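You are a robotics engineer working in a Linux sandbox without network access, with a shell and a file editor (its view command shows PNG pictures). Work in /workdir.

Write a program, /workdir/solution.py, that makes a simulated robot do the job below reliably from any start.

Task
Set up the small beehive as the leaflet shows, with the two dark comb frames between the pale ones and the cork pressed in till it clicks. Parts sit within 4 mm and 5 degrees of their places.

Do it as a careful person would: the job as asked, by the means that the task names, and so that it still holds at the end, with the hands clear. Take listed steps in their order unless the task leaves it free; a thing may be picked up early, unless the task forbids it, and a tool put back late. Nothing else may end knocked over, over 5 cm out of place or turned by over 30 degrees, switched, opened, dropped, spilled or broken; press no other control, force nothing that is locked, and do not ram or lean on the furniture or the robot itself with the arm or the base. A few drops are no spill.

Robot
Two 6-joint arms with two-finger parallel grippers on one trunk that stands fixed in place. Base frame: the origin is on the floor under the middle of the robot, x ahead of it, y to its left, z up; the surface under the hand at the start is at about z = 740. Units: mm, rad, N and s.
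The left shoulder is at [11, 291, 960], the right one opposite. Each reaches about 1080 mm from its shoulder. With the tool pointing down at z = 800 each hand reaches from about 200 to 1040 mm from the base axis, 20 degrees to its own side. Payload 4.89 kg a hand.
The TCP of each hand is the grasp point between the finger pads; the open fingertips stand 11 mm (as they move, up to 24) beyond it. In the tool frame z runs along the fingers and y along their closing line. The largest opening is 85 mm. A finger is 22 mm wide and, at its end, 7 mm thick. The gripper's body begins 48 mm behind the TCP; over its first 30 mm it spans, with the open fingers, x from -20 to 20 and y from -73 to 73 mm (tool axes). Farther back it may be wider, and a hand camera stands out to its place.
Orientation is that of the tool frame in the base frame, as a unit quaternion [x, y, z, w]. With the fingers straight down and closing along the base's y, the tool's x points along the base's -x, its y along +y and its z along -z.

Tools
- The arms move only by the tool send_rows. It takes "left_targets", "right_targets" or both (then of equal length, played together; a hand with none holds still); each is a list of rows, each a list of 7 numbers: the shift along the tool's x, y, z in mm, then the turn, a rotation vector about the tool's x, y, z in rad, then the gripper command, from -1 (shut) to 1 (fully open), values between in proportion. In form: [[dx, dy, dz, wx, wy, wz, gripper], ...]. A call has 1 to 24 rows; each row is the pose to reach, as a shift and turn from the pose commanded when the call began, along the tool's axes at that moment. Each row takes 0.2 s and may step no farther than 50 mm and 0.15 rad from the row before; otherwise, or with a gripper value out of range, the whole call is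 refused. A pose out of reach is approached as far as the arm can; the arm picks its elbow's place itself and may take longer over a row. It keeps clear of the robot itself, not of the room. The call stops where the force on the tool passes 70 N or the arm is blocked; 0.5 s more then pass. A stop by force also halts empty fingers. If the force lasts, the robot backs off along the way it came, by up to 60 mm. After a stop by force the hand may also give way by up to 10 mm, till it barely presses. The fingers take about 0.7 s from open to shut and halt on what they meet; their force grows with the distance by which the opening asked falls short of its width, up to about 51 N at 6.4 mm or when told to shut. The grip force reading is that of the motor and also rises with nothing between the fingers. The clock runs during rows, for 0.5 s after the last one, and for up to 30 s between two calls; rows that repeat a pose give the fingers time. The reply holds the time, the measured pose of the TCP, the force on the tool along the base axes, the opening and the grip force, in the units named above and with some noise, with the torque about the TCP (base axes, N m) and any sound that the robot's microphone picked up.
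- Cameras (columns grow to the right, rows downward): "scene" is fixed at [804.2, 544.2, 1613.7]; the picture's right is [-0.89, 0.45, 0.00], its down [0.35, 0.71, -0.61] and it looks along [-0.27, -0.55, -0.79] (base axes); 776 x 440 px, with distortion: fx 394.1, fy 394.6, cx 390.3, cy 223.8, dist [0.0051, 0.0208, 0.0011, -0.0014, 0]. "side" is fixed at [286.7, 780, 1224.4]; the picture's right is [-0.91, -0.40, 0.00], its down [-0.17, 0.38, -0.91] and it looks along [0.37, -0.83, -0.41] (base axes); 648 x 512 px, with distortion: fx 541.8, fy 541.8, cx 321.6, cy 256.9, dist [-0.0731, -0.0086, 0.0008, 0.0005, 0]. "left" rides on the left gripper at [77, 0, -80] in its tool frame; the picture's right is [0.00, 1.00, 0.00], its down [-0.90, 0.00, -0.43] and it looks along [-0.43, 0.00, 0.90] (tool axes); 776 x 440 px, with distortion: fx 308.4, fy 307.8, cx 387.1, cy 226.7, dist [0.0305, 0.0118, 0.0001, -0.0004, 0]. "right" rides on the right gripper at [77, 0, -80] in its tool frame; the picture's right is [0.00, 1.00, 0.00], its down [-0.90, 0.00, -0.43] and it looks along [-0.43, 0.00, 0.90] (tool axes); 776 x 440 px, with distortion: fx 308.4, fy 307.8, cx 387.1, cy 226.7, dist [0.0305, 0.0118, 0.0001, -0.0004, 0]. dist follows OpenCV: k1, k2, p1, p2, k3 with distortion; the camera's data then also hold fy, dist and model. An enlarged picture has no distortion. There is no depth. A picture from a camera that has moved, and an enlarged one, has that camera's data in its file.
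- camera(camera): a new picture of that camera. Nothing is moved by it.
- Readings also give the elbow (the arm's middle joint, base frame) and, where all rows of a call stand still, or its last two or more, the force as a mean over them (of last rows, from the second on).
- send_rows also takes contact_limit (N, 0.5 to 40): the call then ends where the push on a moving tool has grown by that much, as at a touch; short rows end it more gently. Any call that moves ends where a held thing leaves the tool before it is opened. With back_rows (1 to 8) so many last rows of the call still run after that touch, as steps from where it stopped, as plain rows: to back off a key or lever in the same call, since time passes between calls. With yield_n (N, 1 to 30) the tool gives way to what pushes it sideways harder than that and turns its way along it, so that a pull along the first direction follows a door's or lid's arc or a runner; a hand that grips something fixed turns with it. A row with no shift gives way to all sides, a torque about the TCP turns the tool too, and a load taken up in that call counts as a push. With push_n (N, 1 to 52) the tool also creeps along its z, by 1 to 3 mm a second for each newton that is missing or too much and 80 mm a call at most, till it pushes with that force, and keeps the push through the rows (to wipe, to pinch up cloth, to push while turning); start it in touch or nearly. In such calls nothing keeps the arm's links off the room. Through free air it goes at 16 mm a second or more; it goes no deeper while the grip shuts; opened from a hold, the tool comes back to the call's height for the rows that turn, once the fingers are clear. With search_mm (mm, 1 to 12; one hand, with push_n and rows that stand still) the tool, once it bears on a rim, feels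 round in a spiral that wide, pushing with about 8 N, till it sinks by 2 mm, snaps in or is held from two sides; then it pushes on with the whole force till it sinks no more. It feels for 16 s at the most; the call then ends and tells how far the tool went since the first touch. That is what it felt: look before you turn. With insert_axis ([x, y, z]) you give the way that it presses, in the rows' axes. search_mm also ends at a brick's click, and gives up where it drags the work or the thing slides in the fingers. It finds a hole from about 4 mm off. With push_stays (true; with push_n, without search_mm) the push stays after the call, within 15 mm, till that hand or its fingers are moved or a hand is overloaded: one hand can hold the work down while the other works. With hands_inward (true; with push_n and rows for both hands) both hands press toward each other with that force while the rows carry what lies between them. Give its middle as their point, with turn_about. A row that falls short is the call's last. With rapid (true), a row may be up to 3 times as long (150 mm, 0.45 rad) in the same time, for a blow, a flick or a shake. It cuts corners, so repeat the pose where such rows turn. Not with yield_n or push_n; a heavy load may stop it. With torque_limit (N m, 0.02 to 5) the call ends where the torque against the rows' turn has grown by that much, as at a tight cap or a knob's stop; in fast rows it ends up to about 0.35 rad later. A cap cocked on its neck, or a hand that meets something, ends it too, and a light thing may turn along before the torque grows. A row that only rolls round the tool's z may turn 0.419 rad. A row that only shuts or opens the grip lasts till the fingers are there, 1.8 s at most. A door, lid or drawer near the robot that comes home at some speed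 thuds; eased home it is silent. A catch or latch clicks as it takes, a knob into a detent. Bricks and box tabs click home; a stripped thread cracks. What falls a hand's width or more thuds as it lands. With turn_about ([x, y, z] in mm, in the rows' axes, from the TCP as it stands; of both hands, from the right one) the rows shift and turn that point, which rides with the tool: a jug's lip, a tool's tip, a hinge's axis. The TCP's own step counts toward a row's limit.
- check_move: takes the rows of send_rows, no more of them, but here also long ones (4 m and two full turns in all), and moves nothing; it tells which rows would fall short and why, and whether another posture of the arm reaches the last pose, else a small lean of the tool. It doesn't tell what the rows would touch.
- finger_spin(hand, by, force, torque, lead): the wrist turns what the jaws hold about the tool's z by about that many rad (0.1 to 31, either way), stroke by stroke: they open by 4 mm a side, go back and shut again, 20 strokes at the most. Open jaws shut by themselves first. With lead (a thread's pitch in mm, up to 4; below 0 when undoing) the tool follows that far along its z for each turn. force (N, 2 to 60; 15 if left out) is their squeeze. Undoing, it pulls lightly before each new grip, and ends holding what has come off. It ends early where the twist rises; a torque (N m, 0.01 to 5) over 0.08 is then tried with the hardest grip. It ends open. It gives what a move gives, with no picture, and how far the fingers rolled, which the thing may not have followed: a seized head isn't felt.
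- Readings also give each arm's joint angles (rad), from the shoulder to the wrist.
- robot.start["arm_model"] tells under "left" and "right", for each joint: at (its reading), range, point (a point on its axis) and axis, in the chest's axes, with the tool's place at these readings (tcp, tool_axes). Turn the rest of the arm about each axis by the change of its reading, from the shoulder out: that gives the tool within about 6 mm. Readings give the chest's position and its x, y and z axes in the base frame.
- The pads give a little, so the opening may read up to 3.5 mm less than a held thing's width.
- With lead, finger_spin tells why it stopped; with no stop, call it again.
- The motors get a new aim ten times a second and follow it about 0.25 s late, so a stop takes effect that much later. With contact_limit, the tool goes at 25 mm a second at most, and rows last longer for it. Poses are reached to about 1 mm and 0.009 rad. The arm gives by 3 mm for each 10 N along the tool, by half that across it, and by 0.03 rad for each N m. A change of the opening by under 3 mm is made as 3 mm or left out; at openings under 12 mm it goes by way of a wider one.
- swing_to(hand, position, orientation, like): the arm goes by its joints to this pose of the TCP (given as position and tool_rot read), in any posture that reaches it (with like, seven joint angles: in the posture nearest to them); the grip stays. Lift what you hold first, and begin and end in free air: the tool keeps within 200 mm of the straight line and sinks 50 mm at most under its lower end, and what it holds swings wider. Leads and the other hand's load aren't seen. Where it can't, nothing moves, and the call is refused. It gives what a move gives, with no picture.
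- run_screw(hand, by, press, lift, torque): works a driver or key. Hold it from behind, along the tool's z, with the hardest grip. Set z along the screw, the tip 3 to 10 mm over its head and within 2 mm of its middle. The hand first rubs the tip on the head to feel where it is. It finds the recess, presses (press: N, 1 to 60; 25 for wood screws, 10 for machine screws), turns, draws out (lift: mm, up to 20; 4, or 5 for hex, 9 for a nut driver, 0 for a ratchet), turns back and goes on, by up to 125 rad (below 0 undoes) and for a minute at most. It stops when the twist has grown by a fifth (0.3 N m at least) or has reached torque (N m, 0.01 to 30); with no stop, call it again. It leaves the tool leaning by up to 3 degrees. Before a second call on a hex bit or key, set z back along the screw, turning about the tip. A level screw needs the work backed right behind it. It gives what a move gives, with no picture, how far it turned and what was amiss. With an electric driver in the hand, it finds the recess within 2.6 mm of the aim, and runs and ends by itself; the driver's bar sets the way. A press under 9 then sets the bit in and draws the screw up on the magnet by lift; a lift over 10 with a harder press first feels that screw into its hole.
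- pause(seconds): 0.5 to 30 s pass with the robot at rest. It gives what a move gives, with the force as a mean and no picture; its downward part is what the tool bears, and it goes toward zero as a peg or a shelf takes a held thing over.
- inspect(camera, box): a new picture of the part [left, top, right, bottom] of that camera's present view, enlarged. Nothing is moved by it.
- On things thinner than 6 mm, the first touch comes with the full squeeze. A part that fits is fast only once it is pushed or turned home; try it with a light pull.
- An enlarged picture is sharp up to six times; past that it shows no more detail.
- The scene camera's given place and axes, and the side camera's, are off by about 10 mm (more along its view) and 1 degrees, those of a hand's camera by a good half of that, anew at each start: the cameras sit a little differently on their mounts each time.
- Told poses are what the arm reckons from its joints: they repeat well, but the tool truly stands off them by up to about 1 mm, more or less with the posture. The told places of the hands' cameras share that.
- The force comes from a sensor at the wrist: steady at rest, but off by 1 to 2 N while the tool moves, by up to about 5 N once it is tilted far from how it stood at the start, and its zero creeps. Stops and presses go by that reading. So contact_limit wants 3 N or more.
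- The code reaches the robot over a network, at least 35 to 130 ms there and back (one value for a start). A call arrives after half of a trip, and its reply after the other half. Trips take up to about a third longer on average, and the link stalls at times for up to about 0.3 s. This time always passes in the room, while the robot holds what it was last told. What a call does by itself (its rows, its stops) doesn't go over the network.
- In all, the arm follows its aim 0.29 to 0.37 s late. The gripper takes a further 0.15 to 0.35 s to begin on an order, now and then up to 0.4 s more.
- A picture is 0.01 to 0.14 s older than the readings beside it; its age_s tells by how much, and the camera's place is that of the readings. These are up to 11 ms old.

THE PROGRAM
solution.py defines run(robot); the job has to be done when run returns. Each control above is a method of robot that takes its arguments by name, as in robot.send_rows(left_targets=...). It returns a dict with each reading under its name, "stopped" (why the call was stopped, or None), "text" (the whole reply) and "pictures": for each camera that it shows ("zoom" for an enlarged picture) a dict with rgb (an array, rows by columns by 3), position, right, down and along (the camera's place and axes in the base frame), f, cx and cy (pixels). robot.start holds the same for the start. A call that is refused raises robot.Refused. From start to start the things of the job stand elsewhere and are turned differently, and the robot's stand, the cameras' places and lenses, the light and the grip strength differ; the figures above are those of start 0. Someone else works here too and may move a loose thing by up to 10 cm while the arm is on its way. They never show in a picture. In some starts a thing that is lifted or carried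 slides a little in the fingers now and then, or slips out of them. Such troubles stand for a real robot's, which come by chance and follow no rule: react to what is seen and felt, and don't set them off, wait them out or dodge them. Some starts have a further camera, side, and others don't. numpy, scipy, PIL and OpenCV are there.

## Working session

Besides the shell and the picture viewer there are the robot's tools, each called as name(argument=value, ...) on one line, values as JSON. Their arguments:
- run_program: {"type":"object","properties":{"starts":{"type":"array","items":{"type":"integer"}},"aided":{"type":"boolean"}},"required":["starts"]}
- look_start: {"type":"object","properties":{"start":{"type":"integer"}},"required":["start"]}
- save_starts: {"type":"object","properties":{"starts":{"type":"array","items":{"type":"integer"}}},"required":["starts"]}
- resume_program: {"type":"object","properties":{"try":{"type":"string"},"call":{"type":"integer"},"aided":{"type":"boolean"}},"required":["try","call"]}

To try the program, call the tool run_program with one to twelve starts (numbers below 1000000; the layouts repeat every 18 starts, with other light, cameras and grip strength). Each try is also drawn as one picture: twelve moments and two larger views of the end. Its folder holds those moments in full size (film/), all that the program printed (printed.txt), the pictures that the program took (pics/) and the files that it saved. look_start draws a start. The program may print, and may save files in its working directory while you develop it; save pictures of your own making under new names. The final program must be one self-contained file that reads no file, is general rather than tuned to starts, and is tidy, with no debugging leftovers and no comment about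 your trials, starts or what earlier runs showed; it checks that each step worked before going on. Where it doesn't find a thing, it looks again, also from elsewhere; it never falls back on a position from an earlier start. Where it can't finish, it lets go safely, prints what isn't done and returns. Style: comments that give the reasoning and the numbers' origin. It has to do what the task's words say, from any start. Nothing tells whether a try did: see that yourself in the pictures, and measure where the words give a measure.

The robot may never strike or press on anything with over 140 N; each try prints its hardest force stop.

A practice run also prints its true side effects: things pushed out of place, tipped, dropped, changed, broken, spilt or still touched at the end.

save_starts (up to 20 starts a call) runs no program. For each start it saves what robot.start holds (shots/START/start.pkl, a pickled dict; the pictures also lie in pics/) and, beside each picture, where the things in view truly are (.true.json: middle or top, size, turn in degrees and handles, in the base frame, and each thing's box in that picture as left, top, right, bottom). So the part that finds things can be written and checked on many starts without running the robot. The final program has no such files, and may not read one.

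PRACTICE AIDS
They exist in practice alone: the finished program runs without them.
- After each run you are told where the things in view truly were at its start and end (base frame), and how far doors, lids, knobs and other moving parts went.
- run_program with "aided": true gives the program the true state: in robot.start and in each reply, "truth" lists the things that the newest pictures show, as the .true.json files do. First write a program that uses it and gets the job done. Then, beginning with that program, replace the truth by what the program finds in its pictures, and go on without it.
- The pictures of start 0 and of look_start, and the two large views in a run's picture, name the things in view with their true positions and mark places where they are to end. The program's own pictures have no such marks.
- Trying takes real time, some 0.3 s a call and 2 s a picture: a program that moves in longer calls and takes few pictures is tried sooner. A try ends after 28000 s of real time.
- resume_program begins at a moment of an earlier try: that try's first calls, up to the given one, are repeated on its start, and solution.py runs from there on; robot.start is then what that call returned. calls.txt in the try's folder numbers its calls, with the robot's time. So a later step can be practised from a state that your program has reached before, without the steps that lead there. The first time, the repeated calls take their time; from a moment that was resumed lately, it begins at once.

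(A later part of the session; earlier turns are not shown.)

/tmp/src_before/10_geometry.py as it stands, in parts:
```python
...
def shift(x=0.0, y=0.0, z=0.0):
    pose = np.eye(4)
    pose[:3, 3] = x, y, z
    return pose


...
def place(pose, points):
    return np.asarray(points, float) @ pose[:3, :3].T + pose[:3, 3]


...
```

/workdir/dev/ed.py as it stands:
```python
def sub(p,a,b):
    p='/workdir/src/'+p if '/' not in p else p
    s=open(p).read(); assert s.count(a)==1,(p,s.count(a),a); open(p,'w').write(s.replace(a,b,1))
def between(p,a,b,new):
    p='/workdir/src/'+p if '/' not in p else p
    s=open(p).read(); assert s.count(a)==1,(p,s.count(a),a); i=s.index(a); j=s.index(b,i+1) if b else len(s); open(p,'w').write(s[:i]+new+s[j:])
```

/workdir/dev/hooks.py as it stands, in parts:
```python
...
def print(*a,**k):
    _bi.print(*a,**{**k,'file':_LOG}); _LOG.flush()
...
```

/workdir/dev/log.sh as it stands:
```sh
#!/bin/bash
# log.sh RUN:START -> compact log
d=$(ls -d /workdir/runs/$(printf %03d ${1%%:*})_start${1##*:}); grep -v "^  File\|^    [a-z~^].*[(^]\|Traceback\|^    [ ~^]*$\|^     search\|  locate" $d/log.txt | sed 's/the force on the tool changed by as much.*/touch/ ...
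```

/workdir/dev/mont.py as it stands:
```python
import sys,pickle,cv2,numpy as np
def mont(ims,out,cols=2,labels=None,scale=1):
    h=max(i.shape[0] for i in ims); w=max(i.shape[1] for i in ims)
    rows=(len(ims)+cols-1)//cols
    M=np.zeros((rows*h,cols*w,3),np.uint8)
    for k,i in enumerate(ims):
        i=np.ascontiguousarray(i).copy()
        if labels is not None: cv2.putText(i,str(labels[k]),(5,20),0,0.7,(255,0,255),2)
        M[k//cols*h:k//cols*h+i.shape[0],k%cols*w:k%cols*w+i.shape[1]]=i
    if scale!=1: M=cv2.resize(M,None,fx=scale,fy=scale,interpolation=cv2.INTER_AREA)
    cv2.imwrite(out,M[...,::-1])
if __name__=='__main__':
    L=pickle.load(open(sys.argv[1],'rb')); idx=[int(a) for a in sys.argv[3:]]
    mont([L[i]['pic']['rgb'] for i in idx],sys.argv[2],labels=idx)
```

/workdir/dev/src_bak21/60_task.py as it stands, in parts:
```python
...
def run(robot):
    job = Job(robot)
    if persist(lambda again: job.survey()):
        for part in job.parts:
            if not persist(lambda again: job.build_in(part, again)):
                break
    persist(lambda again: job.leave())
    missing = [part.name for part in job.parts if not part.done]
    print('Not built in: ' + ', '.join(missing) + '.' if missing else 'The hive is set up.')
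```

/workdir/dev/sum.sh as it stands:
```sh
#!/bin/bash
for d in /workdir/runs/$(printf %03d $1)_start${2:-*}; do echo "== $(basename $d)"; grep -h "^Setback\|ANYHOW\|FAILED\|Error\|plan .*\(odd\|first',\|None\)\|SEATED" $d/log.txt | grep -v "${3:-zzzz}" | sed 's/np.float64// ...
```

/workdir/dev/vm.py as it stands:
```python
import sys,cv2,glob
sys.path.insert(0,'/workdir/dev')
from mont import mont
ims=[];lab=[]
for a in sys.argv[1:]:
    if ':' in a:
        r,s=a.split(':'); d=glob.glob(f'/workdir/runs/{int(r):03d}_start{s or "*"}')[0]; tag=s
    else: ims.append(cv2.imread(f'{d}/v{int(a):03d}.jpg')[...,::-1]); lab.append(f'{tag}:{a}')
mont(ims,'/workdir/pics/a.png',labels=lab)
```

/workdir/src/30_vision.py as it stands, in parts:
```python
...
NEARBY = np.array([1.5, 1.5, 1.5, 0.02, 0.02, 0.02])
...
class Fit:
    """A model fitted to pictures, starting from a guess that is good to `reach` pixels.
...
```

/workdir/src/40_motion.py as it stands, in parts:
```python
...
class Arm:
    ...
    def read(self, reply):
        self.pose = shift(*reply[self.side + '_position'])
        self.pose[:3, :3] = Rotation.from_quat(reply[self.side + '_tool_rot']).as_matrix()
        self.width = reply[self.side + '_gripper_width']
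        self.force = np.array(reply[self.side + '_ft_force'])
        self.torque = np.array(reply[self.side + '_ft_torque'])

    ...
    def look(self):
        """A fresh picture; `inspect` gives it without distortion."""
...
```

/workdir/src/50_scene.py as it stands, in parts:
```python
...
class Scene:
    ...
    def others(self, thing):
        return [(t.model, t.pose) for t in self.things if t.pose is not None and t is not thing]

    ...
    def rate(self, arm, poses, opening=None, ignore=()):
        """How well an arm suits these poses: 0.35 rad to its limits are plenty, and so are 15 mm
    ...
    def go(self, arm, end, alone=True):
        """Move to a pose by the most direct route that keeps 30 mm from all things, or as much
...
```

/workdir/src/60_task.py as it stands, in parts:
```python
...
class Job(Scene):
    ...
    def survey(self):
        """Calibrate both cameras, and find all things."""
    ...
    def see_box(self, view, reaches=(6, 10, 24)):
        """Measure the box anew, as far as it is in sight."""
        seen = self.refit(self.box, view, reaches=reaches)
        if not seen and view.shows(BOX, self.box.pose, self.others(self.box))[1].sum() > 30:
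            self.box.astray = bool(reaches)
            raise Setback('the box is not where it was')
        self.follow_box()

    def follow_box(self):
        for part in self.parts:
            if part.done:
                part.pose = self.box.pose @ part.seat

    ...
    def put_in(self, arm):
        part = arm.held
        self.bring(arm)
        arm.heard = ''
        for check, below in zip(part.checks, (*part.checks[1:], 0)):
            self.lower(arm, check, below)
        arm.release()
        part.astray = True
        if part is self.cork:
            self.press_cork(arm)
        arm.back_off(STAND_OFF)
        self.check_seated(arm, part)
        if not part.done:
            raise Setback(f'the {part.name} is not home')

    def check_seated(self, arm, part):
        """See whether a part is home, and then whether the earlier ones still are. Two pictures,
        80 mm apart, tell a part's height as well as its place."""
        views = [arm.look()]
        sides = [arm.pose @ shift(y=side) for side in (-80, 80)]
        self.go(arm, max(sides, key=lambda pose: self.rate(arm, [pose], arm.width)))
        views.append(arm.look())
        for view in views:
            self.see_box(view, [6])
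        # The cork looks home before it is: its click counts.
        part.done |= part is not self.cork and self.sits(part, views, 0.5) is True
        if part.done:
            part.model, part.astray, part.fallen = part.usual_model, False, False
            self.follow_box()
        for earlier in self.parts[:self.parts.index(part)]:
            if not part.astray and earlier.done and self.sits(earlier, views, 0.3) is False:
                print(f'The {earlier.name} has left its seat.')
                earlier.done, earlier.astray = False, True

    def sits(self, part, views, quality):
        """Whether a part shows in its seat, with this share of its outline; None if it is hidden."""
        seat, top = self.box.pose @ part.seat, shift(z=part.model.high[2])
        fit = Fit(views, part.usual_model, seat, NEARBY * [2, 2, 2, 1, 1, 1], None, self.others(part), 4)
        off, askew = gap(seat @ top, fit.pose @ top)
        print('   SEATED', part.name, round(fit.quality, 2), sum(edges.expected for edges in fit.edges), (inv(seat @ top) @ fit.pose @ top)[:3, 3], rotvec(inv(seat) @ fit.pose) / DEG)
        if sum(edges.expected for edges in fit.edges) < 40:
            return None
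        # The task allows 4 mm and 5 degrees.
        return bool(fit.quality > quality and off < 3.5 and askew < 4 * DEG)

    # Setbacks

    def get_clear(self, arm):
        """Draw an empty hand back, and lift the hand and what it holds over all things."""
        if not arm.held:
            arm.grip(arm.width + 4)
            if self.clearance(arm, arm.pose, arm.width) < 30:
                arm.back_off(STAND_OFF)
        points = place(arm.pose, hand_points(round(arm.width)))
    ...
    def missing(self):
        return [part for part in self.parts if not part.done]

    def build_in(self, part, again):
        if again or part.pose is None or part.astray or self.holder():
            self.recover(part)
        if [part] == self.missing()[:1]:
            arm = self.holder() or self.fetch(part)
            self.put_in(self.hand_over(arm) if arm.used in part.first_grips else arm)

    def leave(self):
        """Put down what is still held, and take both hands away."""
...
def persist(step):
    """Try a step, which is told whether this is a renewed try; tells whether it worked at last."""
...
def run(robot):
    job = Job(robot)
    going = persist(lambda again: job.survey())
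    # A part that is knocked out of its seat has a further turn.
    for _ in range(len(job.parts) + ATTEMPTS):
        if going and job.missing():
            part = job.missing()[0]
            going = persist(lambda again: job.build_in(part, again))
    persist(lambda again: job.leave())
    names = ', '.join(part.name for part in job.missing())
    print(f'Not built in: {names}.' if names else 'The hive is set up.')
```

run_program(starts=[100,101,102,103])

```text
start 100: the program ran to its end; ended at 2110 s after 711 calls; force stops 0; side effects: none; picture: runs/025_start100/film.png
truly, at the start (base frame, mm): hive box middle [546.0, 60.0, 802.0], turned 110.0 degrees; foundation frame middle [610.0, -215.0, 798.0], turned -90.0 degrees; comb frame middle [610.0, -265.0, 798.0], turned -90.0 degrees; comb frame middle [610.0, -365.0, 798.0], turned -90.0 degrees; foundation frame middle [610.0, -315.0, 798.0], turned -90.0 degrees; syrup feeder middle [803.0, -71.0, 790.0], turned 180.0 degrees; entrance gate middle [646.0, 402.0, 744.0], turned 102.0 degrees; crown board middle [427.0, -314.0, 752.0], turned -93.0 degrees; hive roof middle [452.0, 337.0, 786.0], turned -5.0 degrees; cork middle [635.0, 471.0, 753.0], turned 2.0 degrees; leaflet middle [838.0, 317.0, 873.0], turned -88.0 degrees
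truly, at the end (base frame, mm): hive box middle [547.0, 59.0, 802.0], turned 110.0 degrees; foundation frame middle [562.0, -20.0, 806.0], turned -70.0 degrees; comb frame middle [548.0, 14.0, 806.0], turned -70.0 degrees; comb frame middle [537.0, 47.0, 806.0], turned -70.0 degrees; foundation frame middle [524.0, 82.0, 806.0], turned -70.0 degrees; syrup feeder middle [509.0, 124.0, 802.0], turned 110.0 degrees; entrance gate middle [634.0, 45.0, 796.0], turned 110.0 degrees; crown board middle [534.0, 54.0, 868.0], turned -70.0 degrees; hive roof middle [452.0, 337.0, 786.0], turned -5.0 degrees; cork middle [635.0, 471.0, 753.0], turned 2.0 degrees
END calls 711 pics 248 sim 2110.1 real 3670 cpu 691 missing ['first dark frame', 'second dark frame', 'cork', 'roof']

start 101: the program ran to its end; ended at 2301 s after 754 calls; force stops 0; side effects: none; picture: runs/025_start101/film.png
truly, at the start (base frame, mm): hive box middle [476.0, -115.0, 802.0], turned -22.0 degrees; foundation frame middle [610.0, -315.0, 798.0], turned -90.0 degrees; comb frame middle [610.0, -365.0, 798.0], turned -90.0 degrees; comb frame middle [610.0, -465.0, 798.0], turned -90.0 degrees; foundation frame middle [610.0, -415.0, 798.0], turned -90.0 degrees; syrup feeder middle [652.0, 106.0, 790.0], turned -85.0 degrees; entrance gate middle [688.0, 18.0, 744.0], turned -13.0 degrees; crown board middle [425.0, -399.0, 752.0], turned -90.0 degrees; hive roof middle [462.0, 180.0, 786.0], turned -95.0 degrees; cork middle [616.0, 332.0, 753.0], turned -145.0 degrees; leaflet middle [835.0, 175.0, 873.0], turned -88.0 degrees
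truly, at the end (base frame, mm): hive box middle [475.0, -115.0, 802.0], turned -22.0 degrees; foundation frame middle [407.0, -73.0, 806.0], turned -22.0 degrees; comb frame middle [440.0, -86.0, 806.0], turned -22.0 degrees; comb frame middle [473.0, -100.0, 806.0], turned -22.0 degrees; foundation frame middle [507.0, -114.0, 806.0], turned -22.0 degrees; syrup feeder middle [548.0, -131.0, 802.0], turned -22.0 degrees; entrance gate middle [406.0, -171.0, 796.0], turned -22.0 degrees; crown board middle [480.0, -103.0, 868.0], turned -22.0 degrees; hive roof middle [462.0, 180.0, 786.0], turned -95.0 degrees; cork middle [616.0, 332.0, 753.0], turned -145.0 degrees
END calls 754 pics 277 sim 2300.8 real 4019 cpu 813 missing ['first dark frame', 'second dark frame', 'cork', 'roof']

start 102: the program ran to its end; ended at 580 s after 246 calls; force stops 0; side effects: none; picture: runs/025_start102/film.png
truly, at the start (base frame, mm): hive box middle [494.0, -53.0, 802.0], turned -105.0 degrees; foundation frame middle [660.0, -265.0, 798.0], turned -90.0 degrees; comb frame middle [660.0, -315.0, 798.0], turned -90.0 degrees; comb frame middle [660.0, -415.0, 798.0], turned -90.0 degrees; foundation frame middle [660.0, -365.0, 798.0], turned -90.0 degrees; syrup feeder middle [705.0, 68.0, 790.0], turned -56.0 degrees; entrance gate middle [651.0, 203.0, 744.0], turned 3.0 degrees; crown board middle [482.0, -367.0, 752.0], turned -100.0 degrees; hive roof middle [492.0, 251.0, 786.0], turned 95.0 degrees; cork middle [711.0, 350.0, 753.0], turned 9.0 degrees; leaflet middle [918.0, 233.0, 873.0], turned -80.0 degrees
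truly, at the end (base frame, mm): hive box middle [495.0, -51.0, 802.0], turned -104.0 degrees; foundation frame middle [526.0, 23.0, 806.0], turned -104.0 degrees; comb frame middle [518.0, -13.0, 806.0], turned -104.0 degrees; comb frame middle [508.0, -48.0, 806.0], turned -105.0 degrees; foundation frame middle [500.0, -83.0, 806.0], turned -104.0 degrees; syrup feeder middle [671.0, 126.0, 761.0], turned -49.0 degrees; entrance gate middle [613.0, 262.0, 755.0], turned 11.0 degrees; crown board middle [482.0, -367.0, 752.0], turned -100.0 degrees; hive roof middle [491.0, 251.0, 786.0], turned 95.0 degrees; cork middle [711.0, 350.0, 753.0], turned 9.0 degrees
END calls 246 pics 93 sim 579.8 real 1111 cpu 217 missing ['feeder', 'gate', 'crown board', 'cork', 'roof']

start 103: the program ran to its end; ended at 2315 s after 779 calls; force stops 0; side effects: none; picture: runs/025_start103/film.png
truly, at the start (base frame, mm): hive box middle [554.0, -93.0, 802.0], turned 84.0 degrees; foundation frame middle [710.0, -265.0, 798.0], turned -90.0 degrees; comb frame middle [710.0, -315.0, 798.0], turned -90.0 degrees; comb frame middle [710.0, -415.0, 798.0], turned -90.0 degrees; foundation frame middle [710.0, -365.0, 798.0], turned -90.0 degrees; syrup feeder middle [763.0, 49.0, 790.0], turned -6.0 degrees; entrance gate middle [568.0, 76.0, 744.0], turned -90.0 degrees; crown board middle [533.0, -355.0, 752.0], turned -100.0 degrees; hive roof middle [558.0, 262.0, 786.0], turned -93.0 degrees; cork middle [778.0, 326.0, 753.0], turned -120.0 degrees
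truly, at the end (base frame, mm): hive box middle [554.0, -94.0, 802.0], turned 84.0 degrees; foundation frame middle [532.0, -171.0, 806.0], turned -96.0 degrees; comb frame middle [535.0, -135.0, 806.0], turned -96.0 degrees; comb frame middle [540.0, -100.0, 806.0], turned -96.0 degrees; foundation frame middle [544.0, -64.0, 806.0], turned -96.0 degrees; syrup feeder middle [550.0, -19.0, 802.0], turned -96.0 degrees; entrance gate middle [626.0, -146.0, 796.0], turned 84.0 degrees; crown board middle [541.0, -92.0, 868.0], turned 84.0 degrees; hive roof middle [577.0, 310.0, 786.0], turned -93.0 degrees; cork middle [778.0, 326.0, 753.0], turned -120.0 degrees
END calls 779 pics 273 sim 2315.4 real 4024 cpu 758 missing ['first dark frame', 'second dark frame', 'cork', 'roof']
```

```bash
cd /workdir && for s in 100 101 103; do W=130 dev/sum.sh 25 $s | head -60 | awk '/left its seat|Setback/{print} /SEATED/{print}' | head -48 | tail -22; done; grep -n "left its seat" runs/025*/log.txt
```

```text
   SEATED gate 0.77 106 [ 0.2  -0.55  0.37] [ 0.18  0.69 -0.01]
   SEATED first pale frame 0.74 154 [ 0.03 -0.11 -0.6 ] [-0.08  0.23 -0.07]
   SEATED second pale frame 0.62 146 [ 0.16 -0.71 -0.24] [0.08 0.54 0.02]
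   SEATED first dark frame 0.81 150 [ 0.05 -0.78 -0.38] [0.08 1.3  0.05]
   SEATED second dark frame 0.63 158 [ 1.39 -0.88 -3.38] [-0.   -0.95 -0.11]
   SEATED feeder 0.92 168 [-0.25 -0.69 -0.15] [-0.5   0.01  0.61]
   SEATED second dark frame 0.76 215 [-0.42  0.57  0.24] [ 0.12 -0.34 -0.08]
   SEATED first pale frame 0.84 227 [ 0.01 -0.32  0.55] [0.17 0.74 0.03]
   SEATED second pale frame 0.82 164 [ 0.52 -0.17 -1.09] [ 0.24 -1.92  0.08]
   SEATED first dark frame 0.78 235 [-0.15  1.64  1.24] [0.24 1.41 0.11]
   SEATED crown board 1.0 336 [ 0.1   0.65 -0.16] [-0.25  0.03  0.1 ]
   SEATED first pale frame 1.0 30 [0.29 0.09 0.05] [-0.91  1.2   0.67]
   SEATED second pale frame 1.0 28 [0.47 0.22 0.36] [-2.3   0.15  0.85]
   SEATED first dark frame 0.0 52 [0. 0. 0.] [-0.  0. -0.]
   SEATED second dark frame 0.0 63 [0. 0. 0.] [-0.  0. -0.]
   SEATED feeder 0.0 0 [-0. -0.  0.] [-0. -0.  0.]
   SEATED gate 0.44 32 [ 0.47 -2.4  -2.11] [0.27 0.11 0.07]
   SEATED first dark frame 0.0 0 [-0. -0. -0.] [0. 0. 0.]
Setback: the first dark frame is not to be found.
   SEATED first dark frame 0.0 0 [0. 0. 0.] [0. 0. 0.]
Setback: the first dark frame is not to be found.
   SEATED first dark frame 0.0 0 [0. 0. 0.] [ 0. -0. -0.]
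   SEATED second pale frame 0.88 217 [-0.09  1.1   0.54] [-0.03 -0.23  0.07]
Setback: no arm can take the second dark frame as it lies.
   SEATED second dark frame 0.81 217 [0.3  0.99 0.32] [ 0.1   0.82 -0.03]
   SEATED first pale frame 0.64 197 [-0.1   0.84  0.28] [-0.14  0.59 -0.03]
   SEATED second pale frame 0.91 232 [-0.07  2.89  1.  ] [-1.18 -0.06  0.12]
   SEATED first dark frame 0.81 182 [ 0.8   0.42 -1.56] [-1.52 -1.3  -0.67]
   SEATED gate 0.9 186 [ 0.02 -1.13 -0.48] [ 1.18 -0.62 -0.54]
   SEATED first pale frame 0.68 68 [ 0.73 -1.07 -0.93] [1.39 0.35 0.98]
   SEATED second pale frame 0.99 135 [-0.13  2.43  0.54] [-0.35  0.46  0.  ]
   SEATED first dark frame 0.85 142 [-0.03  1.42  0.56] [0.21 1.07 0.05]
   SEATED second dark frame 0.56 61 [0.3  1.25 0.43] [0.46 3.35 0.03]
   SEATED feeder 0.73 152 [ 0.79  0.27 -0.38] [-0.34 -0.83  0.13]
   SEATED crown board 1.0 332 [-0.03 -0.05 -0.96] [-0.07 -0.05  0.24]
   SEATED first pale frame 1.0 39 [0.53 0.1  1.38] [-2.54  0.04  0.29]
   SEATED second pale frame 1.0 3 [-1.44 -0.88 -0.02] [ 0.09 -0.15  0.11]
   SEATED first dark frame 0.0 50 [-0.  0. -0.] [-0.  0. -0.]
   SEATED second dark frame 0.0 62 [-0.  0.  0.] [-0.  0. -0.]
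   SEATED feeder 0.0 0 [-0.  0.  0.] [-0.  0. -0.]
   SEATED gate 0.72 154 [-0.5  -0.85 -0.25] [ 1.89 -1.13 -0.05]
   SEATED first dark frame 0.0 0 [-0. -0.  0.] [-0. -0. -0.]
Setback: the first dark frame is not to be found.
   SEATED first dark frame 0.0 0 [-0.  0.  0.] [-0.  0. -0.]
   SEATED feeder 0.46 177 [-3.35 -0.61  1.19] [-0.46 -3.92 -0.38]
   SEATED first dark frame 0.76 225 [-0.08  0.53 -0.24] [ 0.08 -2.86  0.09]
   SEATED first pale frame 0.82 229 [-0.03  0.4   0.39] [-0.23 -1.6   0.16]
   SEATED second pale frame 0.6 209 [ 0.66 -0.67 -1.12] [-0.25 -0.96 -0.17]
Setback: no arm can take the second dark frame as it lies.
   SEATED second dark frame 0.75 224 [-0.13 -0.58 -0.25] [ 0.73 -3.17  0.19]
   SEATED first pale frame 0.81 215 [ 0.03 -0.71 -0.36] [ 0.41  0.09 -0.1 ]
   SEATED second pale frame 0.83 196 [ 0.45 -1.02 -0.82] [ 0.7  -1.18  0.29]
   SEATED first dark frame 0.6 236 [0.   1.3  0.61] [ 0.4  -0.21  0.02]
   SEATED feeder 0.94 250 [ 0.54  0.99 -0.93] [-0.58 -0.77  0.  ]
   SEATED first pale frame 0.34 59 [0.78 0.46 0.37] [-0.12  0.58 -0.41]
   SEATED second pale frame 0.62 219 [0.87 0.46 1.01] [ 0.86  1.11 -0.58]
   SEATED first dark frame 0.47 98 [-0.81  0.95 -1.21] [-0.89  0.58  0.56]
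   SEATED second dark frame 0.44 186 [ 0.3  -0.06  0.75] [ 0.95  1.28 -0.53]
   SEATED crown board 0.91 339 [-0.26  0.07 -0.37] [-0.11 -0.09  0.1 ]
   SEATED first pale frame 1.0 13 [-0.12  0.03 -3.32] [ 0.57 -0.09  0.89]
   SEATED second pale frame 1.0 40 [-3.02 -0.23 -1.12] [ 0.83 -0.23  0.81]
   SEATED first dark frame 0.0 48 [0. 0. 0.] [-0. -0.  0.]
   SEATED second dark frame 0.0 62 [0. 0. 0.] [-0. -0.  0.]
   SEATED feeder 0.0 0 [ 0. -0. -0.] [0. 0. 0.]
   SEATED gate 0.53 241 [-0.1  -1.08  0.17] [ 0.94 -0.08 -1.06]
   SEATED first dark frame 0.0 0 [-0.  0. -0.] [ 0. -0. -0.]
runs/025_start100/log.txt:261:The first dark frame has left its seat.
runs/025_start100/log.txt:322:The first pale frame has left its seat.
runs/025_start100/log.txt:393:The second dark frame has left its seat.
runs/025_start100/log.txt:445:The first dark frame has left its seat.
runs/025_start100/log.txt:448:The second dark frame has left its seat.
runs/025_start101/log.txt:291:The first dark frame has left its seat.
runs/025_start101/log.txt:357:The first dark frame has left its seat.
runs/025_start101/log.txt:360:The second dark frame has left its seat.
runs/025_start101/log.txt:501:The first dark frame has left its seat.
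runs/025_start101/log.txt:504:The second dark frame has left its seat.
runs/025_start102/log.txt:302:The second pale frame has left its seat.
runs/025_start103/log.txt:290:The first dark frame has left its seat.
runs/025_start103/log.txt:432:The first dark frame has left its seat.
runs/025_start103/log.txt:435:The second dark frame has left its seat.
runs/025_start103/log.txt:438:The feeder has left its seat.
runs/025_start103/log.txt:599:The first dark frame has left its seat.
runs/025_start103/log.txt:602:The second dark frame has left its seat.
```

```bash
cd /workdir && W=170 dev/sum.sh 25 102
```

```text
== 025_start102
   SEATED first pale frame 0.94 220 [-0.13  0.94  0.41] [ 0.22  0.06 -0.05]
   SEATED second pale frame 0.82 249 [ 0.36 -0.44 -1.1 ] [ 0.06 -0.22  0.4 ]
   SEATED first pale frame 0.85 238 [ 1.08  0.25 -1.25] [-0.21 -0.09 -0.2 ]
   SEATED first dark frame 0.66 267 [-0.26  0.38  0.53] [ 0.07  0.13 -0.05]
   SEATED first pale frame 0.89 194 [0.38 1.01 0.41] [0.25 0.53 0.14]
   SEATED second pale frame 0.9 221 [-0.11  0.81  0.91] [0.16 0.15 0.33]
   SEATED second dark frame 0.78 220 [-0.21  1.23  0.21] [ 0.05 -0.37 -0.07]
   SEATED first pale frame 0.92 215 [ 0.86  0.93 -0.44] [-0.23 -0.24 -0.12]
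   SEATED second pale frame 0.89 187 [-0.09  2.13  0.53] [-0.53  5.02 -0.16]
   SEATED first dark frame 0.75 184 [ 1.26 -1.27 -2.13] [ 0.14 -1.88  0.02]
   SEATED second pale frame 0.87 216 [-0.18  0.41  0.68] [0.37 0.06 0.05]
   SEATED first pale frame 0.89 184 [ 0.69  1.09 -0.22] [-0.02 -0.14  0.06]
Setback: the feeder slipped out of the fingers.
   ANYHOW [51, 52, 53] q0.90 c0.79 a2.5 [670. 126. 762.] tilt 89 None
   ANYHOW [54, 55, 56] q0.99 c0.85 a2.2 [671. 126. 762.] tilt 89 None
   plan feeder None
   plan feeder None
Setback: no arm can take the feeder as it lies.
   ANYHOW [57, 58, 59] q0.99 c0.89 a2.9 [670. 126. 762.] tilt 89 None
   ANYHOW [60, 61, 62] q0.98 c0.84 a2.5 [670. 126. 762.] tilt 89 None
   plan feeder None
   plan feeder None
Setback: no arm can take the feeder as it lies.
   ANYHOW [63, 64, 65] q0.99 c0.89 a2.2 [670. 126. 762.] tilt 89 None
   ANYHOW [66, 67, 68] q0.99 c0.85 a2.4 [670. 126. 762.] tilt 89 None
   plan feeder None
   plan feeder None
Setback: no arm can take the feeder as it lies.
   ANYHOW [69, 70, 71] q0.99 c0.89 a2.7 [670. 126. 762.] tilt 89 None
   ANYHOW [72, 73, 74] q0.98 c0.85 a2.4 [670. 126. 762.] tilt 89 None
   plan feeder None
   plan feeder None
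Setback: no arm can take the feeder as it lies.
   ANYHOW [75, 76, 77] q0.99 c0.89 a2.7 [670. 126. 762.] tilt 89 None
   ANYHOW [78, 79, 80] q0.99 c0.85 a2.2 [670. 126. 762.] tilt 89 None
   plan feeder None
   plan feeder None
Setback: no arm can take the feeder as it lies.
   ANYHOW [81, 82, 83] q0.99 c0.89 a2.1 [670. 126. 762.] tilt 89 None
   ANYHOW [84, 85, 86] q0.98 c0.84 a2.3 [670. 126. 762.] tilt 89 None
   plan feeder None
   plan feeder None
Setback: no arm can take the feeder as it lies.
   ANYHOW [87, 88, 89] q0.99 c0.89 a2.3 [670. 126. 762.] tilt 89 None
   ANYHOW [90, 91, 92] q0.98 c0.85 a2.1 [671. 126. 762.] tilt 89 None
   plan feeder None
   plan feeder None
Setback: no arm can take the feeder as it lies.
```

```bash
cd /workdir && sed -n 270,365p runs/025_start101/log.txt | grep -v "^     v\|^     #" | cut -c1-170
```

```text
     grasp [  2.58  -0.96 103.75] axis tilt [-1.56  0.5 ] width 22.1  vs seat [ 0.12  1.57 26.56] [ 1.01 -0.09 -0.42]
     grasp [  3.28  -1.05 103.79] axis tilt [-1.94  0.47] width 22.1  vs seat [-0.9   0.99 27.53] [ 0.65  0.23 -0.09]
   lowered second dark frame 0.5
[127 t264] check_seated right second dark frame
[128 t264] go right (546.3,-135.3,973.4 h-112.0 t-67.4,-166.6)
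   SEATED second dark frame 0.76 236 [ 0.44 -0.02 -0.42] [ 0.14  1.45 -0.04]
   SEATED first pale frame 0.66 228 [ 0.44 -0.17 -0.6 ] [-0.4   0.82 -0.19]
   SEATED second pale frame 0.87 176 [-0.04 -0.13 -0.36] [-0.4   1.96 -0.07]
   SEATED first dark frame 0.69 179 [ 1.42 -3.09 -2.68] [ 0.2  -1.21  0.23]
The first dark frame has left its seat.
[130 t266] recover first dark frame
[132 t270] go right (421.4,-134.0,1004.0 h-112.1 t67.7,166.8)
[134 t272] check_seated right first dark frame
[135 t272] go right (495.8,-164.5,1003.1 h-112.0 t-67.5,-166.8)
   SEATED first dark frame 0.82 216 [ 0.24 -0.27 -0.15] [-0.24  0.5  -0.09]
   SEATED first pale frame 0.8 159 [ 0.75  0.12 -1.68] [-0.14 -1.24 -0.  ]
   SEATED second pale frame 0.87 215 [-0.05  0.52 -0.16] [-0.06 -0.25 -0.01]
[137 t274] fetch feeder
   plan feeder ('right', 'plain', '(0.0,0.0,100.5 h180.0 t180.0,-0.0)', 12, 30, np.float64(0.0), 'lean', 0, 'room', 40)
[137 t274] close_in right feeder 
[137 t274] go right (652.6,105.9,950.1 h-84.7 t-16.6,179.2)
     grasp [ -0.15   0.25 100.99] axis tilt [ 0.03 -0.2 ] width 12.0
[146 t288] put_in right
[146 t288] bring right
[146 t288] go right (548.9,-131.8,1004.8 h-22.1 t-166.6,67.7)
     grasp [ -0.55  -0.27 101.  ] axis tilt [ 0.03 -0.03] width 12.0  vs seat [  0.27  -0.74 151.79] [-0.27 -0.41 -0.09]
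[149 t294] go right (549.0,-131.6,1005.0 h-22.0 t166.9,-67.5)
[149 t294] lower right 122.0 107.0
[149 t294] line_up right 122.0 [0 0]
     grasp [  0.23   0.09 100.99] axis tilt [-0.13 -0.25] width 12.0  vs seat [ -1.25  -0.17 121.97] [-0.05  0.14 -0.12]
   lowered feeder 106.9
[152 t299] lower right 107.0 0
[152 t299] line_up right 107.0 [0 0]
     grasp [  0.75   0.01 101.83] axis tilt [-0.82 -0.35] width 12.0  vs seat [ -0.48  -0.29 105.58] [ 0.03  0.82 -0.03]
   lowered feeder -0.9
[158 t314] check_seated right feeder
[159 t314] go right (520.6,-206.9,962.8 h-22.1 t166.7,-67.9)
   SEATED feeder 0.95 253 [ 1.2   0.21 -0.55] [ 0.37 -1.36  0.2 ]
   SEATED first pale frame 0.68 41 [0.56 0.14 0.45] [-0.37  0.09 -0.02]
   SEATED second pale frame 0.57 206 [ 0.51  0.16 -0.61] [ 0.04 -0.19  0.01]
   SEATED first dark frame 0.02 41 [ 1.23  4.08 -1.74] [-0.36  0.1   0.39]
The first dark frame has left its seat.
   SEATED second dark frame 0.18 102 [ 1.3  -0.17 -0.82] [ 0.04  0.79 -0.01]
The second dark frame has left its seat.
[161 t316] recover first dark frame
[163 t320] go right (421.7,-133.9,1004.0 h-112.2 t68.0,166.7)
[165 t324] check_seated right first dark frame
[166 t324] go right (496.1,-164.9,1003.9 h-112.2 t-67.9,-166.5)
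```

```bash
cd /workdir && dev/log.sh 25:102 170 | grep -n -B22 -A8 "feeder slipped"; ls runs/025_start102/state*; cat dev/x_f.py; cat dev/t_fall.py
```

```text
246-   SEATED second pale frame 0.89 187 [-0.09  2.13  0.53] [-0.53  5.02 -0.16]
247-The second pale frame has left its seat.
248-     v45 DARK_FRAME q0.75 n138 c0.46 moved 4.9mm 1.9deg (519.4,-8.9,757.8 h75.8 t1.9,-0.4)
249-   SEATED first dark frame 0.75 184 [ 1.26 -1.27 -2.13] [ 0.14 -1.88  0.02]
250-[128 t259] recover second pale frame
251-[130 t262] go right (451.2,-70.2,1004.0 h165.8 t-174.5,44.2)
252-[132 t264] check_seated right second pale frame
253-[133 t264] go right (431.2,-148.1,1003.1 h166.0 t-174.4,43.5)
254-     v47 BOX q0.98 n221 c0.92 moved 0.5mm 0.1deg (507.2,-54.3,740.0 h-104.2 t0.1,-0.1)
255-     v48 BOX q0.98 n242 c0.93 moved 0.5mm 0.0deg (506.7,-54.2,739.9 h-104.2 t0.1,-0.1)
256-     v48 PALE_FRAME q0.87 n187 c0.62 moved 1.2mm 0.4deg (498.5,-82.3,760.6 h75.8 t0.1,0.3)
257-   SEATED second pale frame 0.87 216 [-0.18  0.41  0.68] [0.37 0.06 0.05]
258-     v48 PALE_FRAME q0.89 n164 c0.55 moved 1.4mm 0.2deg (525.3,23.5,759.8 h75.8 t0.2,-0.1)
259-   SEATED first pale frame 0.89 184 [ 0.69  1.09 -0.22] [-0.02 -0.14  0.06]
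260-[135 t266] fetch feeder
261-   plan feeder ('right', 'plain', '(0.0,0.0,100.5 h0.0 t180.0,0.0)', 12, 30, np.float64(0.0), 'lean', 0, 'room', np.float64(29.0))
262-[135 t266] close_in right feeder 
263-[135 t266] go right (703.9,68.7,951.7 h124.1 t-100.9,149.0)
264-     v49 FEEDER q1.00 n228 c1.00 moved 1.1mm 0.2deg (704.6,68.4,740.1 h124.3 t-0.0,-0.1)
265-     v50 FEEDER q1.00 n213 c0.93 moved 0.4mm 0.1deg (704.6,68.3,739.7 h124.2 t-0.1,-0.1)
266-     #141 right {'cl': 6} rows 8 asked [ 0.03  0.11 28.04] at [704.2, 68.5, 840.4] F [0.2, 0.1, 0.6] T [-0.02, 0.02, 0.01] w 29.5   
267-     #143 right {} rows 4 asked [ -0.08  -0.02 -50.1 ] at [704.4, 68.2, 890.7] F [0.2, -0.5, 0.2] T [0.07, 0.02, 0.0] w 0.0 STOP stopped in row 4 (right hand): the held t
268:Setback: the feeder slipped out of the fingers.
269-[143 t280] recover feeder
270-[146 t285] find_again feeder
271-[146 t285] go left (577.5,11.5,1054.0 h135.0 t127.3,-127.3)
272-[146 t285] go right (450.0,-660.0,1150.0 h-120.0 t-90.0,-155.9)
273-[149 t295] go left (591.6,181.2,1054.0 h135.0 t127.3,-127.3)
274-[151 t297] go left (761.3,195.4,1054.0 h135.0 t127.3,-127.3)
275-[153 t299] locate_anyhow feeder  
276-   ANYHOW [51, 52, 53] q0.90 c0.79 a2.5 [670. 126. 762.] tilt 89 None
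runs/025_start102/state024.pkl
runs/025_start102/state033.pkl
runs/025_start102/state048.pkl
runs/025_start102/state057.pkl
runs/025_start102/state072.pkl
runs/025_start102/state081.pkl
runs/025_start102/state100.pkl
runs/025_start102/state109.pkl
runs/025_start102/state135.pkl
runs/025_start102/state159.pkl
runs/025_start102/state173.pkl
runs/025_start102/state187.pkl
runs/025_start102/state201.pkl
runs/025_start102/state215.pkl
runs/025_start102/state229.pkl
runs/025_start102/state243.pkl
__name__='x'; exec(open('/workdir/dev/t_fall.py').read())
first=True
for s,J,p in falls('feeder',2):
    az=np.arctan2(p.pose[1,2],p.pose[0,2])/DEG; row=[]
    gs=[g for g in p.odd_grips if -(p.pose@g.pose)[2,2]>np.cos(68*DEG)]
    L=lambda g:round(np.arccos(-(p.pose@g.pose)[2,2])/DEG)
    if first: print([(L(g),g.opening,p.admits(g),round(p.model.distance(place(g.pose,hand_points(round(g.opening)))).min(),1),round(place(p.pose@g.pose,hand_points(12))[:,2].min()-740)) for g in gs]); first=False
    if J.plan(p) or J.staging(p): continue
    for a in J.arms:
        adm=[g for g in gs if p.admits(g) and place(p.pose@g.pose,hand_points(12))[:,2].min()>TABLE_Z+2]
        reach=[g for g in adm if J.rate(a,[p.pose@g.pose@shift(z=-b) for b in (0,110)]+[shift(z=150)@p.pose@g.pose])>-np.inf]
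        tk=[g for _,g in J.takings(p,a,p.odd_grips)]
        row.append((len(adm),len(reach),[L(g) for g in tk]))
    m=place(p.pose,[(0,0,z) for z in range(100,200,5)])
    print(s%18,p.middle[:2].round(),round(az),row,'free',5*np.argmax(np.r_[nearness(m,J.others(p))<3,True]))
exec(open('/workdir/dev/lib.py').read())
import os
def jobs():
    seen=set()
    for d in sorted(glob.glob('/workdir/runs/0*_start*'),reverse=True):
        st=sorted(glob.glob(d+'/state*.pkl')); s=int(d.split('start')[1]); r=int(os.path.basename(d)[:3])
        if not st or s%18 in seen: continue
        try: J=job_at(f'{r}:{s}',int(st[0][-7:-4]))
        except Exception as e: continue
        if any(p.done or p.pose is None for p in J.parts): continue
        seen.add(s%18); yield s,J
REST={'feeder':(4,[turn(y=np.pi/2),turn(y=-np.pi/2)]),'feeder_end':(4,[turn(x=np.pi/2),turn(x=np.pi)]),'frame':(1,[turn(y=np.pi/2)]),'frame_up':(1,[np.eye(4),turn(x=np.pi)]),
 'gate':(5,[turn(x=74.5*DEG)]),'gate_back':(5,[turn(x=-90*DEG)]),'cork':(7,[turn(x=np.pi)]),'cork_side':(7,[turn(x=70*DEG)]),'board':(6,[turn(x=180*DEG-13*DEG)]),'roof':(8,[np.eye(4)])}
def falls(kind,n):
    k,rests=REST[kind]; rng=np.random.default_rng(1)
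    for s,J in jobs():
        for p in J.parts[:k]: p.seat=p.seats[0]; p.done=True
        J.follow_box(); p=J.parts[k]; home=p.middle.copy(); p.model=p.fallen_model; stood={t:t.pose for t in J.things}
        for i in range(n):
            for t in J.things: t.pose=stood[t]
            for _ in range(500):
                T=turn(z=rng.uniform(0,7))@rests[rng.integers(len(rests))]@shift(*-p.model.middle)
                c=home+(J.box.middle-home)*rng.uniform(0,1)+rng.normal(size=3)*70
                T=shift(c[0],c[1],TABLE_Z-place(T,p.model.corners)[:,2].min())@T; P=place(T,p.surface)
                if J.table.distance(P).max()<-10 and all(m.distance(place(inv(a),P)).min()>1 and p.model.distance(place(inv(T)@a,surface_points(m.solids))).min()>1 for m,a in J.others(p)) and not BOX.hides(place(inv(J.box.pose),P),np.array([0,0,2000.])).any() and (abs(place(inv(J.box.pose),T[:3,3])[:2])>(105,73)).any(): break
            else: continue
            p.pose=T; p.fallen=True; yield s,J,p
if __name__=='__main__':
  for kind in sys.argv[2:]:
    res=[]; t0=time.time()
    for s,J,p in falls(kind,int(sys.argv[1])):
        pl=J.plan(p); r=J.room(p,pl); how='ok' if r>=TIGHT else 'tight' if pl else 'none'
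        if pl is None and J.staging(p): how='staged'
        elif r<TIGHT:
            for b in (J.roof,J.board,J.feeder):
                if not b.done and b is not p and norm(b.middle-p.middle)<b.model.radius+150 and J.clearing(p,b) is not None: how='room'
        res.append(how)
    print(kind,{h:res.count(h) for h in set(res)},f'{(time.time()-t0)/len(res):.1f}s each',flush=True)
```

```bash
cd /workdir && cp -r src dev/src_bak25 && cat > /tmp/e.py <<'E'
exec(open('/workdir/dev/ed.py').read())
T='src/60_task.py'
between(T,"    def check_seated(self, arm, part):","    # Setbacks",'''    def check_seated(self, arm, part):
        """See whether a part is home. Two pictures, 80 mm apart, tell its height as well."""
        views = [arm.look()]
        sides = [arm.pose @ shift(y=side) for side in (-80, 80)]
        self.go(arm, max(sides, key=lambda pose: self.rate(arm, [pose], arm.width)))
        views.append(arm.look())
        for view in views:
            self.see_box(view, [6])
        seat, freedom = self.box.pose @ part.seat, NEARBY * [2, 2, 2, 1, 1, 1]
        fit = Fit(views, part.usual_model, seat, freedom, None, self.others(part), 4)
        # The task allows 4 mm; a part that has caught on an edge is 8 mm off or more.
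        # The cork looks home before it is, so only its click counts.
        if part is not self.cork and fit.quality > 0.45 and fit.support > 20:
            points = np.vstack([edges.points for edges in fit.edges])
            offsets = norm(place(fit.pose, points) - place(seat, points), axis=1)
            part.done = np.percentile(offsets, 90) < 4
            print('   SEATED', part.name, round(fit.quality, 2), fit.support, round(np.percentile(offsets, 90), 1))
        if part.done:
            part.model, part.astray, part.fallen = part.usual_model, False, False
            self.follow_box()

''')
sub(T,'''        if [part] == self.missing()[:1]:
            arm =''','''        if not part.done:
            arm =''')
between(T,"    going = persist(lambda again: job.survey())","    persist(lambda again: job.leave())",'''    if persist(lambda again: job.survey()):
        for part in job.parts:
            if not persist(lambda again: job.build_in(part, again)):
                break
''')
E
python3 /tmp/e.py; cat dev/ed.py; cat dev/lib.py; tail -32 src/60_task.py
```

```text
def sub(p,a,b):
    p='/workdir/src/'+p if '/' not in p else p
    s=open(p).read(); assert s.count(a)==1,(p,s.count(a),a); open(p,'w').write(s.replace(a,b,1))
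def between(p,a,b,new):
    p='/workdir/src/'+p if '/' not in p else p
    s=open(p).read(); assert s.count(a)==1,(p,s.count(a),a); i=s.index(a); j=s.index(b,i+1) if b else len(s); open(p,'w').write(s[:i]+new+s[j:])
import sys,pickle,json,time,glob
sys.path.insert(0,'/workdir/dev')
for f in sorted(glob.glob('/workdir/src/*.py')): exec(compile(open(f).read(),f,'exec'))
from mont import mont
np.set_printoptions(precision=2,suppress=True,linewidth=200)
def overlay(v,rgb,items=(),fits=(),near=False):
    im=rgb.copy()
    for m,T in items:
        idx,_=m.visible(place(inv(T),v.eye))
        for u in v.project(place(T,m.points[idx])):
            if abs(u).max()<5000: cv2.circle(im,(int(round(u[0])),int(round(u[1]))),1,(255,0,255),-1)
    if near:
        for m,T in v.near:
            for s in m.solids:
                P=place(T,s.corners)
                if ((P-v.eye)@v.pose[:3,2]).min()>5: cv2.polylines(im,[cv2.convexHull(v.project(P).astype(np.int32))],True,(0,255,255),1)
    for f in fits:
        for e in f.edges:
            if e.view is v:
                for u,r in zip(e.pixels,e.misfit(f.pose)): cv2.circle(im,(int(round(u[0])),int(round(u[1]))),1,(0,255,0) if abs(r)<1.2 else (255,0,0),-1)
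    return im
PAL={'blue':(0,0,255),'red':(255,0,0),'green':(0,255,0),'yellow':(255,255,0),'wood':(230,170,110),'brown':(120,50,0),'white':(255,255,255)}
def labels(v):
    im=np.zeros(v.lab.shape,np.uint8)+60
    for c,p in PAL.items(): im[v.mask(c)>0]=p
    return im
def truth(s):
    T={}
    for c in ['scene','side','left','right']:
        for t in json.load(open(f'/workdir/shots/{s}/pics/000_{c}.true.json'))['things']: T[(t['name'],tuple(t['centre']))]=t
    return list(T.values())
def shot(s,h):
    st=pickle.load(open(f'/workdir/shots/{s}/start.pkl','rb'))
    p=dict(st['pictures'][h]); K=np.array([[p['f'],0,p['cx']],[0,p['fy'],p['cy']],[0,0,1]]); K2=K.copy(); K2[1,1]=p['f']
    p['rgb']=cv2.undistort(p['rgb'],K,np.array(p['dist']),None,K2)
    T=shift(*st[h+'_position']); T[:3,:3]=Rotation.from_quat(st[h+'_tool_rot']).as_matrix()
    return View(p,np.eye(4),table_colour(p['rgb']),[(hand_model(85),T)]),p['rgb']
def rundir(n):
    a,*b=str(n).split(':'); return glob.glob(f'/workdir/runs/{int(a):03d}_start'+(b[0] if b else '*'))[0]
def load(n,i,mount=None):
    d=pickle.load(open(f'{rundir(n)}/v{i:03d}.pkl','rb')); p=d['pic']; p['rgb']=cv2.imdecode(p['rgb'],1)
    side,pose,w=min(d['hands'],key=lambda h:norm(h[1][:3,3]-p['position']))
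    v=View(p,d['mount'] if mount is None else mount[side],d['table'],[(hand_model(round(w)),pose)]); v.rgb=p['rgb']; v.d=d; v.side=side; v.tool=pose; v.n=i
    return v
def ps(T):
    w=rotvec(T@turn(z=-heading(T)))/DEG
    return f'({T[0,3]:.1f},{T[1,3]:.1f},{T[2,3]:.1f} h{heading(T)/DEG:.1f} t{w[0]:.1f},{w[1]:.1f})'
class FakeRobot:
    start=pickle.load(open('/workdir/shots/0/start.pkl','rb'))
def zoom(v,model,pose,box,k=4,pts=True):
    l,t,r,b=box; im=cv2.resize(v.rgb[t:b,l:r],None,fx=k,fy=k,interpolation=cv2.INTER_CUBIC)
    im=(255*(im/255.)**0.7).astype(np.uint8)
    if pts:
        idx,_=model.visible(place(inv(pose),v.eye))
        for u in v.project(place(pose,model.points[idx])):
            if abs(u).max()<5000: cv2.circle(im,(int(round((u[0]-l+.5)*k-.5)),int(round((u[1]-t+.5)*k-.5))),1,(255,0,255),-1)
    return im
def save(im,name='a'): cv2.imwrite(f'/workdir/pics/{name}.png',im[...,::-1])
def job_at(r,call,view=None):
    S=pickle.load(open(f'{rundir(r)}/state{call:03d}.pkl','rb')); J=Job(FakeRobot)
    for t in J.things: vars(t).update(S['things'][t.name]); t.model=t.fallen_model if t.name in S.get('fallen',()) else t.usual_model
    J.table=Solid(S['table']) if S.get('table') is not None else table_top([load(r,i) for i in range(10)])
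    for a,d in zip(J.arms,S['arms']):
        vars(a).update(d); a.held=next((t for t in J.things if t.name==d['held']),None)
        a.used=(a.held.grips+a.held.odd_grips+list(a.held.first_grips))[d['used']] if a.held else None
        v=load(r,0); a.view=v; a.camera=inv(v.tool)@v.told; a.pose=a.aim=J.lookout(a,PARKING)
        if a.held: a.pose=a.aim=a.held.pose@inv(a.grasp); a.width=a.held_width
    return J
            self.put_in(self.hand_over(arm) if arm.used in part.first_grips else arm)

    def leave(self):
        """Put down what is still held, and take both hands away."""
        for arm in sorted(self.arms, key=lambda arm: arm.held is not None):
            self.get_clear(arm)
            if arm.held:
                self.put_back(arm)
        for arm in self.arms:
            self.park(arm)


def persist(step):
    """Try a step, which is told whether this is a renewed try; tells whether it worked at last."""
    for attempt in range(ATTEMPTS):
        try:
            step(attempt > 0)
            return True
        except Setback as trouble:
            print(f'Setback: {trouble}.')
    return False


def run(robot):
    job = Job(robot)
    if persist(lambda again: job.survey()):
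        for part in job.parts:
            if not persist(lambda again: job.build_in(part, again)):
                break
    persist(lambda again: job.leave())
    names = ', '.join(part.name for part in job.missing())
    print(f'Not built in: {names}.' if names else 'The hive is set up.')
```

```bash
cd /workdir && ls dev; ls runs/025_start102/*.jpg | sed -n 50,58p; python3 dev/vm.py 25:102 51 52 53 55
```

```text
35_hunt_old.txt
_res.py
_w.py
_x.py
ba.py
base0.py
build.sh
cases.pkl
col.py
drops.py
drops0.py
ed.py
elbow.py
fits.pkl
hooks.py
lib.py
lib0.py
log.sh
meas1.py
meas2.py
meas3.py
mk_cases.py
mont.py
resume.sh
slides.py
src_bak21
src_bak25
sum.sh
survey.py
t1.py
t10.py
t11.py
t2.py
t3.py
t4.py
t5.py
t6.py
t7.py
t8.py
t9.py
t_fall.py
t_hunt.py
t_neg.py
t_plan.py
t_search.py
touch.py
vm.py
x8.pkl
x_cloud.py
x_dims.py
x_f.py
x_hand.py
x_own.py
runs/025_start102/v049.jpg
runs/025_start102/v050.jpg
runs/025_start102/v051.jpg
runs/025_start102/v052.jpg
runs/025_start102/v053.jpg
runs/025_start102/v054.jpg
runs/025_start102/v055.jpg
runs/025_start102/v056.jpg
runs/025_start102/v057.jpg
```

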